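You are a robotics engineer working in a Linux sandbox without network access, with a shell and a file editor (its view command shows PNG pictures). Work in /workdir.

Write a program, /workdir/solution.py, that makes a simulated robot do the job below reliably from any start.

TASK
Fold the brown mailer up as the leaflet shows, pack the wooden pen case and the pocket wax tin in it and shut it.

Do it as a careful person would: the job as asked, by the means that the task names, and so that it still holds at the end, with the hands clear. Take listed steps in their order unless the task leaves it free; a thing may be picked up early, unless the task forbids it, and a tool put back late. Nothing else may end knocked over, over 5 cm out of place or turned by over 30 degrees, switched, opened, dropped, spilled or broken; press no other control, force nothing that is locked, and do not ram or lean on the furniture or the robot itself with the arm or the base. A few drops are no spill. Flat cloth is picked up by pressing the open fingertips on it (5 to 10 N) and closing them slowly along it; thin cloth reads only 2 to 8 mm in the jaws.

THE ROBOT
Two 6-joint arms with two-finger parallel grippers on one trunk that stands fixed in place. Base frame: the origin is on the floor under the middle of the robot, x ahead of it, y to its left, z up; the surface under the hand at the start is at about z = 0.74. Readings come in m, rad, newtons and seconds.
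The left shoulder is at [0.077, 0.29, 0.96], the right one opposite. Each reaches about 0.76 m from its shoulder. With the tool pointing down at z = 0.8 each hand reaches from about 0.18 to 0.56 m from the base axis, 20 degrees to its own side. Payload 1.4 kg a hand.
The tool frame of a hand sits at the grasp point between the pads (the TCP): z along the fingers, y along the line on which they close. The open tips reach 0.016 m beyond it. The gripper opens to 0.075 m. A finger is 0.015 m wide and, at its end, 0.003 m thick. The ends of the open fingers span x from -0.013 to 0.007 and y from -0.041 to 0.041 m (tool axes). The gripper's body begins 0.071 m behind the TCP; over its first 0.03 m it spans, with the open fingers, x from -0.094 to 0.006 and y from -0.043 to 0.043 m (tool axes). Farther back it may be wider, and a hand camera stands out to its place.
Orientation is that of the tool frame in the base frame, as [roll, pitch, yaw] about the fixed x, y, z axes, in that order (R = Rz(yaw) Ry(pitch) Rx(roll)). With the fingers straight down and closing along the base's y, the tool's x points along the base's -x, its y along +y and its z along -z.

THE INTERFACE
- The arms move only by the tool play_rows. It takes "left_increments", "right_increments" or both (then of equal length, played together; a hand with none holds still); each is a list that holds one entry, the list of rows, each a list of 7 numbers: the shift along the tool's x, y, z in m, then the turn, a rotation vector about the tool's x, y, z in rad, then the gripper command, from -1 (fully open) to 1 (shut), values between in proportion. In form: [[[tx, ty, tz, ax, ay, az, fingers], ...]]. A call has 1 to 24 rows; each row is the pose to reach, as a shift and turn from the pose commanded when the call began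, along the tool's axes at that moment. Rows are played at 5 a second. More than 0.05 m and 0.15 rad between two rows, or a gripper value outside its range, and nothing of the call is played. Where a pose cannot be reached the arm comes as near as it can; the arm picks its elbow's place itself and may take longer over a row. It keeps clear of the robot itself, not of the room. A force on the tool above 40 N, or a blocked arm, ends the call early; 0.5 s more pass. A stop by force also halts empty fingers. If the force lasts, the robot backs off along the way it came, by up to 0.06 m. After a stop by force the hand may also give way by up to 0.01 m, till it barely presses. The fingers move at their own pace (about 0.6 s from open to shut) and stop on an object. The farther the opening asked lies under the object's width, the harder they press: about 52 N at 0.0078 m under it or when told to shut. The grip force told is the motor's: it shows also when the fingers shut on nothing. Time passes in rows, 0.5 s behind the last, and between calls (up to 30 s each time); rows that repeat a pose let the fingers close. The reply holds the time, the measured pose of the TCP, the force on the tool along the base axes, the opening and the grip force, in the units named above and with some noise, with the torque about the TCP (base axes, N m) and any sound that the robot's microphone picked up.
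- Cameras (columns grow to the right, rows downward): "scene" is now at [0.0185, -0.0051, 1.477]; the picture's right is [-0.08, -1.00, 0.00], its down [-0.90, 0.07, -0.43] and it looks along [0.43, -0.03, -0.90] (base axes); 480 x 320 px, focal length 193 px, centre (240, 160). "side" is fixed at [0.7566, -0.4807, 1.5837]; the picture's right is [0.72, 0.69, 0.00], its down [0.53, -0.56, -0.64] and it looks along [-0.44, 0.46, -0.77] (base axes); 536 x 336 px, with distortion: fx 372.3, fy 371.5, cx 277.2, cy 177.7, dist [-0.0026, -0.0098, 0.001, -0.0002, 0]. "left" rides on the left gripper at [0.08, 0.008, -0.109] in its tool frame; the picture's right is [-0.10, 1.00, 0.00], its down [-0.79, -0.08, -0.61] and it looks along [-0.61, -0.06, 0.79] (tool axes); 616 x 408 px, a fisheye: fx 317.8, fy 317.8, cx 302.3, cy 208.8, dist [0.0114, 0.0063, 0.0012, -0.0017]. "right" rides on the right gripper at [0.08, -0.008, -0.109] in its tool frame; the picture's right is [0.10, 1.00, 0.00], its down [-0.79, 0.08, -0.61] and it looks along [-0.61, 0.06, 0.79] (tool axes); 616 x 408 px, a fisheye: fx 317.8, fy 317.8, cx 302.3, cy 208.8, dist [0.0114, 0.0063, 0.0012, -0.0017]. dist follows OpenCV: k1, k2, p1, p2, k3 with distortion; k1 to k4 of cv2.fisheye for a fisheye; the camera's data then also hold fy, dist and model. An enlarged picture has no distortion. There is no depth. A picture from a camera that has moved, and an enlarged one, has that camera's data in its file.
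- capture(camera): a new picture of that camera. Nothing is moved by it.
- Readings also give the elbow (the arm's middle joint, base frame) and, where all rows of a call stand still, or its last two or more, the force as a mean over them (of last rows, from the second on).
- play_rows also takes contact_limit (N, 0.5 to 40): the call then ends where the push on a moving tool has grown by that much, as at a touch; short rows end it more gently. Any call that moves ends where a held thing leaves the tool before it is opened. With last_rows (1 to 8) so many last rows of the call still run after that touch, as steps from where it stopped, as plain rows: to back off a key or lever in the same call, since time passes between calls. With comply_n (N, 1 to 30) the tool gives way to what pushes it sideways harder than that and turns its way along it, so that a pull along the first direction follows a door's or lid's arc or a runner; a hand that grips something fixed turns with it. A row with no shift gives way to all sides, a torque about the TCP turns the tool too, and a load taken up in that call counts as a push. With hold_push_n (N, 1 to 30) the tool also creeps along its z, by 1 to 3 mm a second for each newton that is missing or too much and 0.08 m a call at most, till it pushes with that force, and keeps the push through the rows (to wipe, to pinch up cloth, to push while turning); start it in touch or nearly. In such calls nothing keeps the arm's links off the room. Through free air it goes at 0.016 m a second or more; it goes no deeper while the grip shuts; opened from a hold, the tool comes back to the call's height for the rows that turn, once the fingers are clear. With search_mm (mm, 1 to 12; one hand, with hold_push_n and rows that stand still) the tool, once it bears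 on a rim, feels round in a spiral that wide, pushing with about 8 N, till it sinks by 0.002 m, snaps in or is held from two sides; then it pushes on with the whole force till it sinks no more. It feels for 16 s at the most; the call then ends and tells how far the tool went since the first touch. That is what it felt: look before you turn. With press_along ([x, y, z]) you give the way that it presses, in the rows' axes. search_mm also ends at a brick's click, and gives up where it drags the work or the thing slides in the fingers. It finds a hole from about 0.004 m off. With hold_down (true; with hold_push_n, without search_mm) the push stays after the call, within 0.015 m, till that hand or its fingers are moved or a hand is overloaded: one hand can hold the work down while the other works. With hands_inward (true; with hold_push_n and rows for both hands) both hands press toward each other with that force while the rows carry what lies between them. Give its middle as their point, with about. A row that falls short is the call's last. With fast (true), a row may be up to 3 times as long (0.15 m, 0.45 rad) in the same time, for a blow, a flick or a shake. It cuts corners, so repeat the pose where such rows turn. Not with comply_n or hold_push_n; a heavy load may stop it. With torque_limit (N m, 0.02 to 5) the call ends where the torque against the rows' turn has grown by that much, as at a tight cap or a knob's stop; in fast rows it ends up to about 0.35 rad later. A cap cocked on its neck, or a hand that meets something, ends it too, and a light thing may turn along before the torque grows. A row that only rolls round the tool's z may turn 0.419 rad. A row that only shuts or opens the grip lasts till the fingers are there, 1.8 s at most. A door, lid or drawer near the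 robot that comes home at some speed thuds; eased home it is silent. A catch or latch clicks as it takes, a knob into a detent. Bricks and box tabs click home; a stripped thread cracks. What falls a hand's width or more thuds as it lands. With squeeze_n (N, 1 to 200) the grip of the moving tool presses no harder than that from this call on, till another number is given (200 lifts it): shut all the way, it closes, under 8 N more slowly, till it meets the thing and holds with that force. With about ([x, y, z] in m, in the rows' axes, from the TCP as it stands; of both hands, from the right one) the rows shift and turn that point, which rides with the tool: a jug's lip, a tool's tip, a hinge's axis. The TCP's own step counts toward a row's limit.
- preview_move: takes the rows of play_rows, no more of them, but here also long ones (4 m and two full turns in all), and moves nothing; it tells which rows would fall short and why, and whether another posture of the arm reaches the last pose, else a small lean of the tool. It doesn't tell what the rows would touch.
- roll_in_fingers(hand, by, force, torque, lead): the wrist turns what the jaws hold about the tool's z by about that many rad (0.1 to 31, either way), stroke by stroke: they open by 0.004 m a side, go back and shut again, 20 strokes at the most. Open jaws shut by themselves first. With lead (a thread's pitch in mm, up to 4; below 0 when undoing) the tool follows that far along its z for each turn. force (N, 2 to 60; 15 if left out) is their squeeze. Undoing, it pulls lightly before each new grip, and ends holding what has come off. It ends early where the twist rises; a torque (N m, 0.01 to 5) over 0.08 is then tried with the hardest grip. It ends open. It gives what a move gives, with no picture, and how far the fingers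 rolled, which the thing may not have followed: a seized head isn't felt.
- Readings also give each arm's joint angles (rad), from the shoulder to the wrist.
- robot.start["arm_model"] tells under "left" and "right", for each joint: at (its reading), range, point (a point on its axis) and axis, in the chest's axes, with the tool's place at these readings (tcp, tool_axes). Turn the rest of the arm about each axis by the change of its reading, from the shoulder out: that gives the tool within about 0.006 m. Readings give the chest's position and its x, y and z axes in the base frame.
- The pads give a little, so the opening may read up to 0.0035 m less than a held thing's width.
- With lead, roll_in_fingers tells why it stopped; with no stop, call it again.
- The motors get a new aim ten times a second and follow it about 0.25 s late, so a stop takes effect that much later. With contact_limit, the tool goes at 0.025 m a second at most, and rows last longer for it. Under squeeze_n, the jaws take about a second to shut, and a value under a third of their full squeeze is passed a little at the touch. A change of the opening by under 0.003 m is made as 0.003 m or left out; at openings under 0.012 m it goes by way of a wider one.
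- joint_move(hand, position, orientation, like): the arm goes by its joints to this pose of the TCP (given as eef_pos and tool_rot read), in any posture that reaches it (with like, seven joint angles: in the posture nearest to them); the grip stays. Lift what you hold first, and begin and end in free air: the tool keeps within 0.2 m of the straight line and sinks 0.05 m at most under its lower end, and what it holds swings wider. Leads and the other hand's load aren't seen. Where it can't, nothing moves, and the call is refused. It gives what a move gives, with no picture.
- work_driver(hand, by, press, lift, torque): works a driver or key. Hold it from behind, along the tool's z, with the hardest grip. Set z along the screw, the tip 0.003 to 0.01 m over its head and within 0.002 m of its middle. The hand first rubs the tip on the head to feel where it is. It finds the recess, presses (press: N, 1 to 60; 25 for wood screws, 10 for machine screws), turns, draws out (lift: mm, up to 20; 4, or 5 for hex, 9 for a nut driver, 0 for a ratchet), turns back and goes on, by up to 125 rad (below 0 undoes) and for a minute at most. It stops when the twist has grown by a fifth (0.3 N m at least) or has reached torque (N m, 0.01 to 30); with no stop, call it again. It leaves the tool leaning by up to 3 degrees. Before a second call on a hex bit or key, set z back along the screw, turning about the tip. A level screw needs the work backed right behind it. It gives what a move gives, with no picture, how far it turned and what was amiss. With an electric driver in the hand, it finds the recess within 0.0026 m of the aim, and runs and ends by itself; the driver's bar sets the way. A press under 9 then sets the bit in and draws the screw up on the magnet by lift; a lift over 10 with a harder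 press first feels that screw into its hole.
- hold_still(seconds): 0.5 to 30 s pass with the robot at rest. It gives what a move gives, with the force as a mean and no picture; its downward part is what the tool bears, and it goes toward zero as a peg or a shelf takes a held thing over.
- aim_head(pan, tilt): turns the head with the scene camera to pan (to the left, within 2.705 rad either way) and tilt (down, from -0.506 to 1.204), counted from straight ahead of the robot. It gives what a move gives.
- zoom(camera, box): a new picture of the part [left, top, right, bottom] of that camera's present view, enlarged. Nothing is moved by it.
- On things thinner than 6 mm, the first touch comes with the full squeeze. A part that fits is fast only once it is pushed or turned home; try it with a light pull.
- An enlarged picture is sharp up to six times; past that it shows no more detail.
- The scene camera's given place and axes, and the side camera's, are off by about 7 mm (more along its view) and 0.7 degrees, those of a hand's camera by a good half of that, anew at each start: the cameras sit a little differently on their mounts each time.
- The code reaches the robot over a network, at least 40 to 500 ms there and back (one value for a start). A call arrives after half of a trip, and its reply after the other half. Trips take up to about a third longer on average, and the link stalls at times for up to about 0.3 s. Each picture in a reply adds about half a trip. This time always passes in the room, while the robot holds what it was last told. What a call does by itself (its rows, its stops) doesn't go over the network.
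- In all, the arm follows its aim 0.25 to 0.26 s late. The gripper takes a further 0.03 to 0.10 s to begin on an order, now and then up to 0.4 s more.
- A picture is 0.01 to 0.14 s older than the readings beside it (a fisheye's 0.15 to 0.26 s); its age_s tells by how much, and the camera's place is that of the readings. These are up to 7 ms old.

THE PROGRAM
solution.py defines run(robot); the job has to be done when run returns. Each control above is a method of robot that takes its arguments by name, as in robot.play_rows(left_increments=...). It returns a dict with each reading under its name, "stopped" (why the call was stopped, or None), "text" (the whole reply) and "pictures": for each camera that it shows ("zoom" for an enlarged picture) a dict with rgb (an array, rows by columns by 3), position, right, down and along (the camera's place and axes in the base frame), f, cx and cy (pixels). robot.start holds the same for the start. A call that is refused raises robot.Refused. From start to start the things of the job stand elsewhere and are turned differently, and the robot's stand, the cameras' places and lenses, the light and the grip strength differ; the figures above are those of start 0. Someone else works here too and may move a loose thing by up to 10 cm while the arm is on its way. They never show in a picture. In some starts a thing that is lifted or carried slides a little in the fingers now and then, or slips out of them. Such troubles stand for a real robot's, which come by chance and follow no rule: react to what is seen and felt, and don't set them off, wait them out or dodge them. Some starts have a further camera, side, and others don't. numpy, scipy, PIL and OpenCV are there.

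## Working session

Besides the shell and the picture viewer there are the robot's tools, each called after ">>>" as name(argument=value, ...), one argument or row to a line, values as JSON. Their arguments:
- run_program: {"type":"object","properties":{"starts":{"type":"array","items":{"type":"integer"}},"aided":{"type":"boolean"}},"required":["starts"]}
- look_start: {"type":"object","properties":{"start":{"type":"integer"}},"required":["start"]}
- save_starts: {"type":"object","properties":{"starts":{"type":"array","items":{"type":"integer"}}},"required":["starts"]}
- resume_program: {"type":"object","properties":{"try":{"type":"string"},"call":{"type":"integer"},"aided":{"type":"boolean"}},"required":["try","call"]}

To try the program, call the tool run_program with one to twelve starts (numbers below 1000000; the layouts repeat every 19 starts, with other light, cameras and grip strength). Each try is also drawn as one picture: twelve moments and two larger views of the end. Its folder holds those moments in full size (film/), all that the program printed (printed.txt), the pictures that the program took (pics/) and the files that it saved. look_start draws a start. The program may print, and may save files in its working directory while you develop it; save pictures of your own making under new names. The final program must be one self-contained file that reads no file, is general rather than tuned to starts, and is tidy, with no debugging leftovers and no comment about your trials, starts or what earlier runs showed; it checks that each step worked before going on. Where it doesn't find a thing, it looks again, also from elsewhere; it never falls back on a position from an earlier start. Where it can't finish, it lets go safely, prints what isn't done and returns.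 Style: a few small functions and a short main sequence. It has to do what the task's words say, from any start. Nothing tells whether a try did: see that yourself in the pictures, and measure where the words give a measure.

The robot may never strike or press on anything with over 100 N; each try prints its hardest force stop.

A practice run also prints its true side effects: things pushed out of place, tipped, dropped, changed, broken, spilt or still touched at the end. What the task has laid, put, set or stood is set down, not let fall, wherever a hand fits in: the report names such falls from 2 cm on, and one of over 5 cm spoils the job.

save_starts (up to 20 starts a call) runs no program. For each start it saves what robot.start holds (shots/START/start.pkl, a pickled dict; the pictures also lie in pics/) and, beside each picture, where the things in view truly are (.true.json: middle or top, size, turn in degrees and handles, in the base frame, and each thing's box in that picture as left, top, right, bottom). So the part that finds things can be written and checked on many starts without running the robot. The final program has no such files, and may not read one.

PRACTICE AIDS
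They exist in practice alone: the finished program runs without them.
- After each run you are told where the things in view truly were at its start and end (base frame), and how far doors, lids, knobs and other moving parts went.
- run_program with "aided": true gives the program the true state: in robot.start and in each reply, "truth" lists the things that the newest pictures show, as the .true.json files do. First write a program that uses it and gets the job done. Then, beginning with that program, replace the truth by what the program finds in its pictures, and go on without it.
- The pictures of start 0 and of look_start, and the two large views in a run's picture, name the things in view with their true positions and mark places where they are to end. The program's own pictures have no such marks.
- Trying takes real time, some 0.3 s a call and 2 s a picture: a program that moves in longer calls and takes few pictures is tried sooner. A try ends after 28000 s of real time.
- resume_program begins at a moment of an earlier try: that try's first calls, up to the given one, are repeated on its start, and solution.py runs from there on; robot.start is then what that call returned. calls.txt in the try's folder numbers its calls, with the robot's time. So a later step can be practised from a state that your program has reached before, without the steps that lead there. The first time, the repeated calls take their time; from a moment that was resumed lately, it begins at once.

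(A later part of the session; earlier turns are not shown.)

View /workdir/my/a.png

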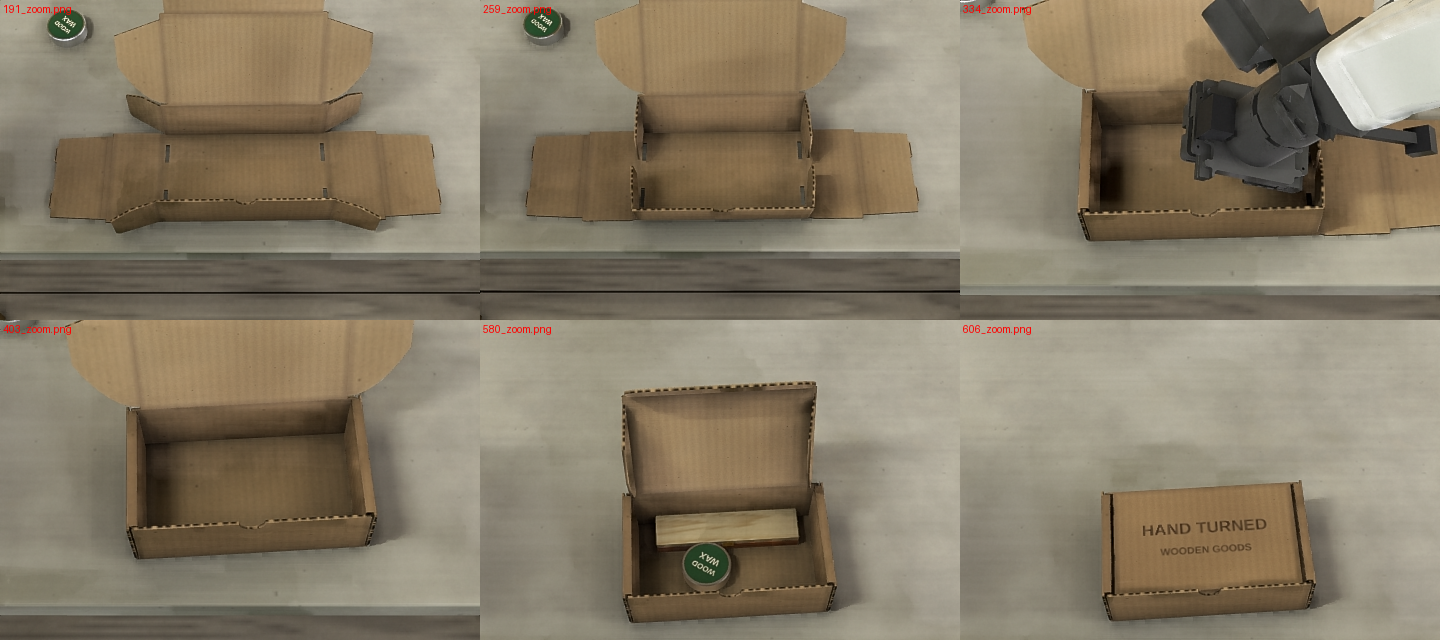

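```bash
cd /workdir; for r in 039 043 045 051 053; do echo "== $r"; awk '/^def guarded/{f=1} f' runs/${r}_start1/solution.py | tail -n +10 | grep -v '^$' | cut -c1-220; done; grep -h -A3 ROUND runs/030*/out.txt | cut -c1-120
```

```text
== 039
def main(rig):
    L, R = rig.arms
    let_up(rig, R, height=110); park(rig, R)
    hold(rig, L, (-45, 0), held(rig, L, 25, 10, 90))
    for wall in ('back', 'front'):
        turn_ear(rig, R, wall)
    let_up(rig, L, height=110); park(rig, L, R); peek(rig, half=80)
    rig.box = truth_box(rig)
    save(rig, 'ears')
    if min(rig.tr['right back ear'], rig.tr['right front ear']) < 60: raise Trouble('ears')
    rock(rig, L)
    park(rig, L); peek(rig, half=80)
    rig.box = truth_box(rig)
    save(rig, 'rocked')
    if rig.tr['left outer'] < 6: raise Trouble('rock')
    hold(rig, R, (45, 0), held(rig, R, 25, 10, 90))
    save(rig, 'held')
    roll_side(rig, L)
    park(rig, L); peek(rig, half=80); say(state(rig))
def run(robot):
    guarded(load(robot, 36, 'ears'), main)
== 043
def main(rig):
    arm, other = rig.arms
    def T(lean, z=14): return rig.at([97.3 * arm.u, 0, z], held(rig, arm, -lean, 22, 0))
    rig.go(arm, T(0, 80), T(0), pace=12, width=35); rig.settle(arm)
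    rig.grip(arm, 0, 20); show(rig, arm, 'pinched')
    for n in (8, 15, 22):
        rig.press(arm, n); show(rig, arm, 'press')
    for a in (5, 10, 15):
        rig.go(arm, T(a)); show(rig, arm, 'lean')
    rig.press(arm, 0); show(rig, arm, 'eased')
    rig.go(arm, T(0)); show(rig, arm, 'straight')
    rig.grip(arm, 35); show(rig, arm, 'open')
    let_up(rig, arm, height=68); show(rig, arm, 'away')
    R = held(rig, arm, 10, 20, 0)
    rig.go(arm, rig.at([95 * arm.u, 0, 76], R, lowest(R)), width=0, squeeze_n=200)
    rig.settle(arm, 1)
    rig.go(arm, rig.at([95 * arm.u, 0, 65], R, lowest(R)), pace=5)
    for newtons in (8, 16, 22, 28):
        rig.press(arm, newtons, lowest(R)); show(rig, arm, 'top'); say(rig.last['text'].split('\n')[:2]) if newtons == 28 else 0
    let_up(rig, arm, height=70); show(rig, arm, 'away')
    park(rig, arm); peek(rig, half=60)
def run(robot):
    guarded(load(robot, 42, 'rolledleft'), main)
== 045
def main(rig):
    L, R = rig.arms
    let_up(rig, L, height=90)
    rig.box = truth_box(rig)
    clamp(rig, L)
    save(rig, 'held')
    roll_side(rig, R)
    unclamp(rig, L)
    park(rig, L, R); peek(rig, half=60)
def run(robot):
    guarded(load(robot, 44, 'held'), main)
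== 051
def main(rig):
    L, arm = rig.arms
    L.restart(); L.width = 0
    rig.press(L, 6); show(rig, L, 'clamp')
    rig.grip(arm, 0, 45); show(rig, arm, 'pinched')
    rig.grip(arm, 35); show(rig, arm, 'open')
    let_up(rig, arm, height=70); show(rig, arm, 'away')
    R = held(rig, arm, 20, 10, 90)
    tip = lowest(R)
    rig.go(arm, rig.at([92 * arm.u, 0, 90], R, tip), rig.at([92 * arm.u, 0, 76], R, tip), width=0, squeeze_n=200)
    rig.settle(arm, 1); show(rig, arm, 'over')
    rig.go(arm, rig.at([92 * arm.u, 0, 65], R, tip), pace=5)
    for newtons in (6, 12, 18, 24):
        rig.press(arm, newtons, tip); show(rig, arm, 'top')
    let_up(rig, arm, height=70); show(rig, arm, 'away')
    rig.press(L, 0); show(rig, L, 'eased')
    rig.grip(L, 40); show(rig, L, 'open')
    let_up(rig, L, height=70); show(rig, L, 'up')
    park(rig, L, arm); peek(rig, half=60)
def run(robot):
    guarded(load(robot, 48, 'low'), main)
== 053
def item(rig, name):
    t = rig.things[name]
    return rig.box0 @ inv(rig.truth0) @ pose([t['centre'][0] * 1000, t['centre'][1] * 1000, TABLE], rot('z', t['yaw']))
def tell(rig, name):
    T = inv(truth_box(rig)) @ item(rig, name)
    say(name, T[:2, 3], heading(T), rig.things[name]['tilt'], rig.things[name]['centre'][2])
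def main(rig):
    L, R = rig.arms
    rig.call('capture', camera='scene')
    rig.box = truth_box(rig)
    case, tin = item(rig, 'wooden pen case'), item(rig, 'pocket wax tin')
    goal = rig.box @ pose([0, 8, 3], rot('z', 180))
    best = max((min(margin(R.side, case @ rot4 @ grasp(None, 0, lean)), margin(R.side, goal @ grasp(None, 0, lean))), lean, k) for lean in (10, 20, 30) for k, rot4 in enumerate((slide([0, 0, 0]), slide([0, 0, 180]))))
    say(best)
    move_item(rig, R, case @ slide([0, 0, 180 * best[2]]), goal, grasp(None, 0, best[1]), 36)
    Rr = held(rig, R, 15, 5, 90)
    rig.go(R, rig.at([0, -24, 35], Rr), width=0)
    rig.go(R, rig.at([0, -24, 10], Rr), pace=12); rig.settle(R, 2)
    rig.go(R, rig.at([0, 15, 10], Rr), pace=5); show(rig, R, 'pushed')
    rig.settle(R, 2); show(rig, R, 'pushed')
    rig.go(R, rig.at([0, 0, 12], Rr), rig.at([0, -5, 140], Rr))
    park(rig, R); tell(rig, 'wooden pen case')
    rig.box = truth_box(rig)
    goal = rig.box @ pose([-30, -12, 3], rot('z', 90))
    tin = pose(tin[:3, 3], rot('z', -7))
    move_item(rig, L, tin, goal, grasp(None, 0, 20), 51)
    rig.go(L, raised(L.aim, 110))
    park(rig, L); peek(rig, half=60); tell(rig, 'wooden pen case'); tell(rig, 'pocket wax tin')
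def run(robot):
    guarded(load(robot, 51, 'end'), main)
ROUND [90.8 62.3] -90.74942378417218
40 dragged l [-74.2 -97.1   4.8] e [-10.   10.6   1.8] [2.2 2.3 0.5] F [-4 -3  8] w0.0  box+29,-42,+37
40 dragged r [119.5  -7.    4. ] e [-2.1 -9.4  1. ] [-2.1  0.4  0.4] F [-4  7  6] w0.0  box+29,-42,+37
ROUND [48.4 32.9] -53.74942378417218
44 dragged l [-119.5  -36.5    5.1] e [8.1 5.7 2.1] [ 1.6 -1.4 -0.1] F [-4 -1  6] w0.0  box-1,-25,+22
44 dragged r [ 76.  -76.3   4.8] e [-11.  -10.2   1.8] [-2.1  2.3  0.5] F [1 5 6] w0.0  box-1,-25,+22
ROUND [27.2 19.2] -31.74942378417218
48 dragged l [-98.8  53.9   5.1] e [11.1  3.1  2.1] [ 0.5 -2.1 -0.2] F [-3  0  7] w0.0  box-9,-20,+15
48 dragged r [ 42.2 -92.1   4.6] e [-13.4  -4.    1.6] [-0.8  3.2 -0.6] F [3 2 4] w0.0  box-9,-20,+15
ROUND [9.1 8.4] -16.749423784172183
52 dragged l [-52.7 105.2   5.2] e [9.1 1.7 2.2] [ 0.2 -1.8 -0.3] F [-3  0  6] w0.0  box-4,-6,+5
52 dragged r [ 20.9 -92.4   4.3] e [-13.3  -2.4   1.3] [-0.2  3.2 -0.8] F [4 1 4] w0.0  box-4,-6,+5
ROUND [3.  3.5] -10.749423784172185
56 dragged l [-28.6 119.5   5.2] e [9.8 1.1 2.2] [ 0.3 -2.2 -0.1] F [-4  1  6] w0.0  box-2,-1,+1
56 dragged r [ 10.1 -90.7   4.1] e [-14.4  -2.4   1.1] [ 0.   3.3 -0.7] F [4 1 4] w0.0  box-2,-1,+1
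STATE R call 59
```

```bash
cd /workdir; for r in 043 048 050 051; do echo "== $r"; cut -c1-150 runs/${r}_start1/out.txt | head -24; done;  awk '/^def guarded/{f=1} f' runs/048_start1/solution.py | tail -n +10 | grep -v '^$' | cut -c1-220
```

```text
== 043
260 pinched l -99,4,15 e -1,4,1 F 0,-2,0 w9 g16 li=111 box+0,+1,-1
261 press l -100,2,14 e -2,2,0 F 0,1,10 w9 g17  box+0,+1,-1
262 press l -100,2,13 e -3,2,-1 F 1,0,18 w9 g18 li=105 lt=75 box+0,+1,-1
263 !! heard: click, click
263 KEYS {'heard': 'click, click'}
263 press l -102,-1,10 e -5,-1,-4 F -1,-2,25 w9 g20 li=100 lt=81 box+0,+1,-1
264 lean l -99,0,9 e -1,0,-5 F -6,-2,22 w10 g21  box+0,+1,-1
265 lean l -101,-1,8 e -3,-1,-6 F -10,-1,23 w14 g24  box+0,+1,-1
266 KEYS {'the left forearm leant on something, up to 11 N': ''}
266 lean l -101,-2,7 e -4,-2,-7 F -11,-3,20 w16 g23  box+0,+1,-1
267 KEYS {'the left forearm leant on something, up to 8 N': ''}
267 eased l -101,1,9 e -4,1,-5 F -5,1,-3 w16 g23  box+0,+1,-1
268 KEYS {'the left forearm leant on something, up to 7 N': ''}
268 straight l -99,0,9 e -2,0,-5 F 5,5,-1 w9 g15  box+0,+0,-0
269 open l -99,-1,9 e -2,-1,-5 F -1,0,0 w35 g0  box+0,+0,-0
270 away l -100,0,85 e -3,0,3 F 0,-2,-3 w35 g0  box+0,+0,-0
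276 top l -98,0,65 e -2,-6,-2 F -2,-3,16 w0 g42 li=98 box+0,+0,-0
277 top l -98,-1,64 e -2,-6,-3 F -1,-3,24 w0 g43 li=86 lt=94 box+0,+0,-0
278 top l -100,-4,59 e -5,-10,-8 F -1,-3,28 w0 g42  box+0,+0,-0
279 top l -101,-5,58 e -6,-10,-9 F -2,-3,35 w0 g43  box+0,+0,-0
['time: 531.4', 'left_eef_pos: [0.3698, 0.1114, 0.8099]']
280 away l -90,0,140 e 5,-6,3 F 0,-1,-3 w0 g43  box+0,+0,-0
li=86 rfe=85 lt~93 lfe=90 lo=90 rbe=86 lbe=90 front=88 back=91 lid=-20 tuck~16 box+0,+0,-0
STATE end call 282
== 048
316 down r 83,-3,37 e -1,-4,-6 F 1,1,4 w66 g0 ri=26 rt=98 ro=88 box+2,+1,-0
317 down r 79,-2,22 e -3,-3,-4 F -1,1,4 w51 g2 ri=37 box+2,+1,-0
318 down r 88,-2,14 e 1,-3,-2 F 0,0,4 w35 g1 ri=56 box+2,+1,-0
319 low r 88,-3,8 e 1,-3,-3 F 0,2,4 w32 g2 ri=60 box+2,+1,+1
320 STOPPED stopped in row 1 (right hand): the held thing left the tool; the commanded pose is now the measured one
321 eased r 96,-1,10 e -1,-1,-1 F -3,2,-3 w18 g4 ri=98 rt=74 box+1,+1,+1 tilt1
STATE low call 321
322 pinched r 98,-1,10 e 1,-1,-1 F -4,4,0 w8 g42 ri=110 rt=70 ro=90 box+0,+1,+1 tilt1
323 light r 99,-1,10 e 1,-1,-1 F -3,4,0 w8 g41  box+0,+1,+1 tilt1
324 press r 100,-3,6 e 2,-3,-5 F 0,-1,11 w8 g41  box+0,+1,+1
325 press r 100,-4,6 e 3,-4,-5 F -2,1,17 w8 g41  box+0,+1,+1
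326 press r 101,-7,4 e 4,-7,-7 F 1,-1,24 w8 g41  box+0,+1,+1
327 press r 103,-9,0 e 5,-9,-11 F 1,-1,27 w8 g41  box+0,+1,+1
328 eased r 98,0,9 e 1,0,-2 F 1,-2,-4 w8 g41  box+1,+2,+1
329 open r 98,6,14 e 1,6,3 F 0,0,-3 w36 g0  box+1,+2,+1
330 away r 101,5,84 e 3,5,3 F 1,0,-3 w36 g0  box+1,+2,+1
STATE rolled call 330
336 top r 95,4,62 e 0,-1,-5 F -2,0,8 w0 g44  box+1,+1,+1
337 top r 93,3,54 e -2,-3,-13 F -3,-1,12 w0 g44  box+1,+1,+1
338 away r 90,5,140 e -5,0,3 F 0,0,-3 w0 g44  box+2,+1,+1
ri=108 li=87 rfe=90 rt=70 lt=92 lfe=90 ro=90 lo=90 rbe=90 lbe~90 front=90 back~91 lid~-22 tuck~16 box+16,+34,+3
STATE end call 343
== 050
331 eased l -85,19,65 e 13,24,30 F -1,0,-2 w9 g28  box+15,+32,+1 tilt7
332 open l -84,20,66 e 13,25,31 F -1,0,-2 w40 g0 ri=64 rfe=87 rt=53 ro=52 box+5,+50,-6
333 up l -91,13,133 e 7,18,28 F -2,0,-3 w40 g0  box+5,+50,-6
334  l -409,-76,191 e -7,11,1 F 0,-3,-3 w40 g0 lid=-22 box+5,+50,-6
338 over r 93,2,75 e 0,2,-1 F -1,1,2 w0 g44  box+5,+50,-6
340 top r 92,1,65 e -1,1,0 F 2,2,9 w0 g44 rt=55 box+5,+50,-6
341 top r 92,1,64 e -1,1,-1 F 2,0,15 w0 g44 ri=70 rt=51 box+5,+50,-6
342 top r 93,0,63 e 0,0,-2 F 1,0,20 w0 g44 ri=74 rt=46 box+5,+50,-6
343 top r 95,-3,59 e 2,-3,-6 F 2,1,27 w0 g44 ri=78 rfe=89 rt=43 box+5,+50,-6
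344 away r 94,3,137 e 1,3,2 F 1,1,-3 w0 g44 ri=64 rfe=87 rt=49 box+5,+50,-6
ri=64 li=87 rfe=87 rt=49 lt=92 lfe=90 ro=51 lo=90 rbe~90 lbe~90 front=90 back~90 lid~-22 tuck~16 box+5,+50,-6
STATE end call 346
== 051
322 clamp l -97,-10,28 e 0,-1,-1 F 0,0,10 w9 g28  box+1,+1,+1 tilt1
323 pinched r 99,-1,10 e 1,-1,-1 F -3,5,0 w9 g41 ri=104 rt=77 box+1,+1,+1 tilt1
324 open r 99,-1,10 e 2,-1,-1 F -1,-1,0 w35 g0 ri=101 rt=78 box+1,+1,+1
325 away r 96,2,83 e -1,2,2 F 0,0,-3 w35 g0  box+1,+1,+1
329 over r 85,3,81 e -1,3,3 F -1,1,-3 w0 g44 ri=99 rt=80 box+1,+1,+1
331 !! heard: click, click
331 top r 86,-4,60 e 0,-4,-7 F 0,2,3 w0 g44  box+1,+1,+1
332 top r 84,-11,50 e -3,-11,-17 F -1,2,6 w0 g44 ri=98 rt=82 box+1,+1,+1
333 top r 82,-17,40 e -5,-17,-27 F -2,2,8 w0 g44  box+1,+1,+1
334 top r 80,-26,29 e -7,-26,-38 F -5,2,7 w0 g44 ri=96 rt=84 box+3,+1,-0
335 away r 84,1,139 e -2,1,2 F -1,-1,-2 w0 g44  box+3,+1,-0
336 eased l -95,-4,31 e 2,5,2 F -1,-1,-2 w9 g28  box+3,+6,+1 tilt1
337 open l -95,-3,32 e 2,5,2 F -1,-1,-3 w40 g0  box+3,+6,+1
338 up l -99,-6,100 e -1,2,1 F -1,0,-2 w40 g0  box+3,+6,+1
ri=96 li=87 rfe=90 rt=84 lt=92 lfe=90 ro=90 lo=90 rbe=90 lbe~90 front=90 back~90 lid~-21 tuck~16 box+3,+6,+1
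STATE end call 340
def main(rig):
    L, arm = rig.arms
    end, inward, y = arm.name, np.array([-arm.u, 0, 0]), 0
    def row(a, newtons=0):
        x = np.interp(a, [185, 235], [213, 222])
        over = np.interp(a, [0, 115, 270], [0, 25, 180])
        top = min(0.65 * over, 90)
        R = held(rig, arm, np.interp(a, [20, 115, 180], [58, 35, 0]), np.interp(a, [20, 115], [5, 25]))
        M = folded(end + ' inner', {end + ' outer': a - over, end + ' top': top, end + ' inner': over - top})
        p = apply(M, [x * arm.u, y, 0])
        width = np.interp(a, [70, 115, 185, 205, 245], [0, 72, 72, 68, 36])
        return rig.at([*p[:2], max(p[2], 6)], R, pad(R, width, inward)), newtons * (rig.box @ M)[:3, 2], width
    trace(rig, arm, [row(a, 4.5)[:1] + (-4 * UP, row(a)[2]) for a in np.linspace(190, 245, 10)], 3, 'down')
    def T(lean=0, z=11): return rig.at([97.3 * arm.u, 0, z], held(rig, arm, lean, 25, 0))
    rig.go(arm, pose(rig.box[:3, 0] * -10 * arm.u) @ T(), width=32); show(rig, arm, 'low')
    arm.force = np.zeros(3)
    rig.go(arm, T(), width=18); show(rig, arm, 'eased')
    save(rig, 'low')
    rig.grip(arm, 0, 45); show(rig, arm, 'pinched')
    if arm.opening > 12:
        rig.go(arm, T(8), T(8)); show(rig, arm, 'lean')
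        rig.go(arm, T(0), T(0)); show(rig, arm, 'back')
    rig.grip(arm, 0, 18); show(rig, arm, 'light')
    for newtons in (10, 16, 22, 26):
        rig.press(arm, newtons); show(rig, arm, 'press')
        if 'click' in str(rig.last.get('heard')):
            break
    rig.press(arm, 0); show(rig, arm, 'eased')
    rig.grip(arm, 35); show(rig, arm, 'open')
    let_up(rig, arm, height=70); show(rig, arm, 'away')
    save(rig, 'rolled')
    R = held(rig, arm, 10, 20, 0)
    rig.go(arm, rig.at([94.5 * arm.u, 0, 76], R, lowest(R)), width=0, squeeze_n=200)
    rig.settle(arm, 1)
    rig.go(arm, rig.at([94.5 * arm.u, 0, 65], R, lowest(R)), pace=5)
    for newtons in (8, 16):
        rig.press(arm, newtons, lowest(R)); show(rig, arm, 'top')
    let_up(rig, arm, height=70); show(rig, arm, 'away')
    unclamp(rig, L)
    park(rig, L, arm); peek(rig, half=60)
def run(robot):
    guarded(load(robot, 45, 'overright'), main)
```

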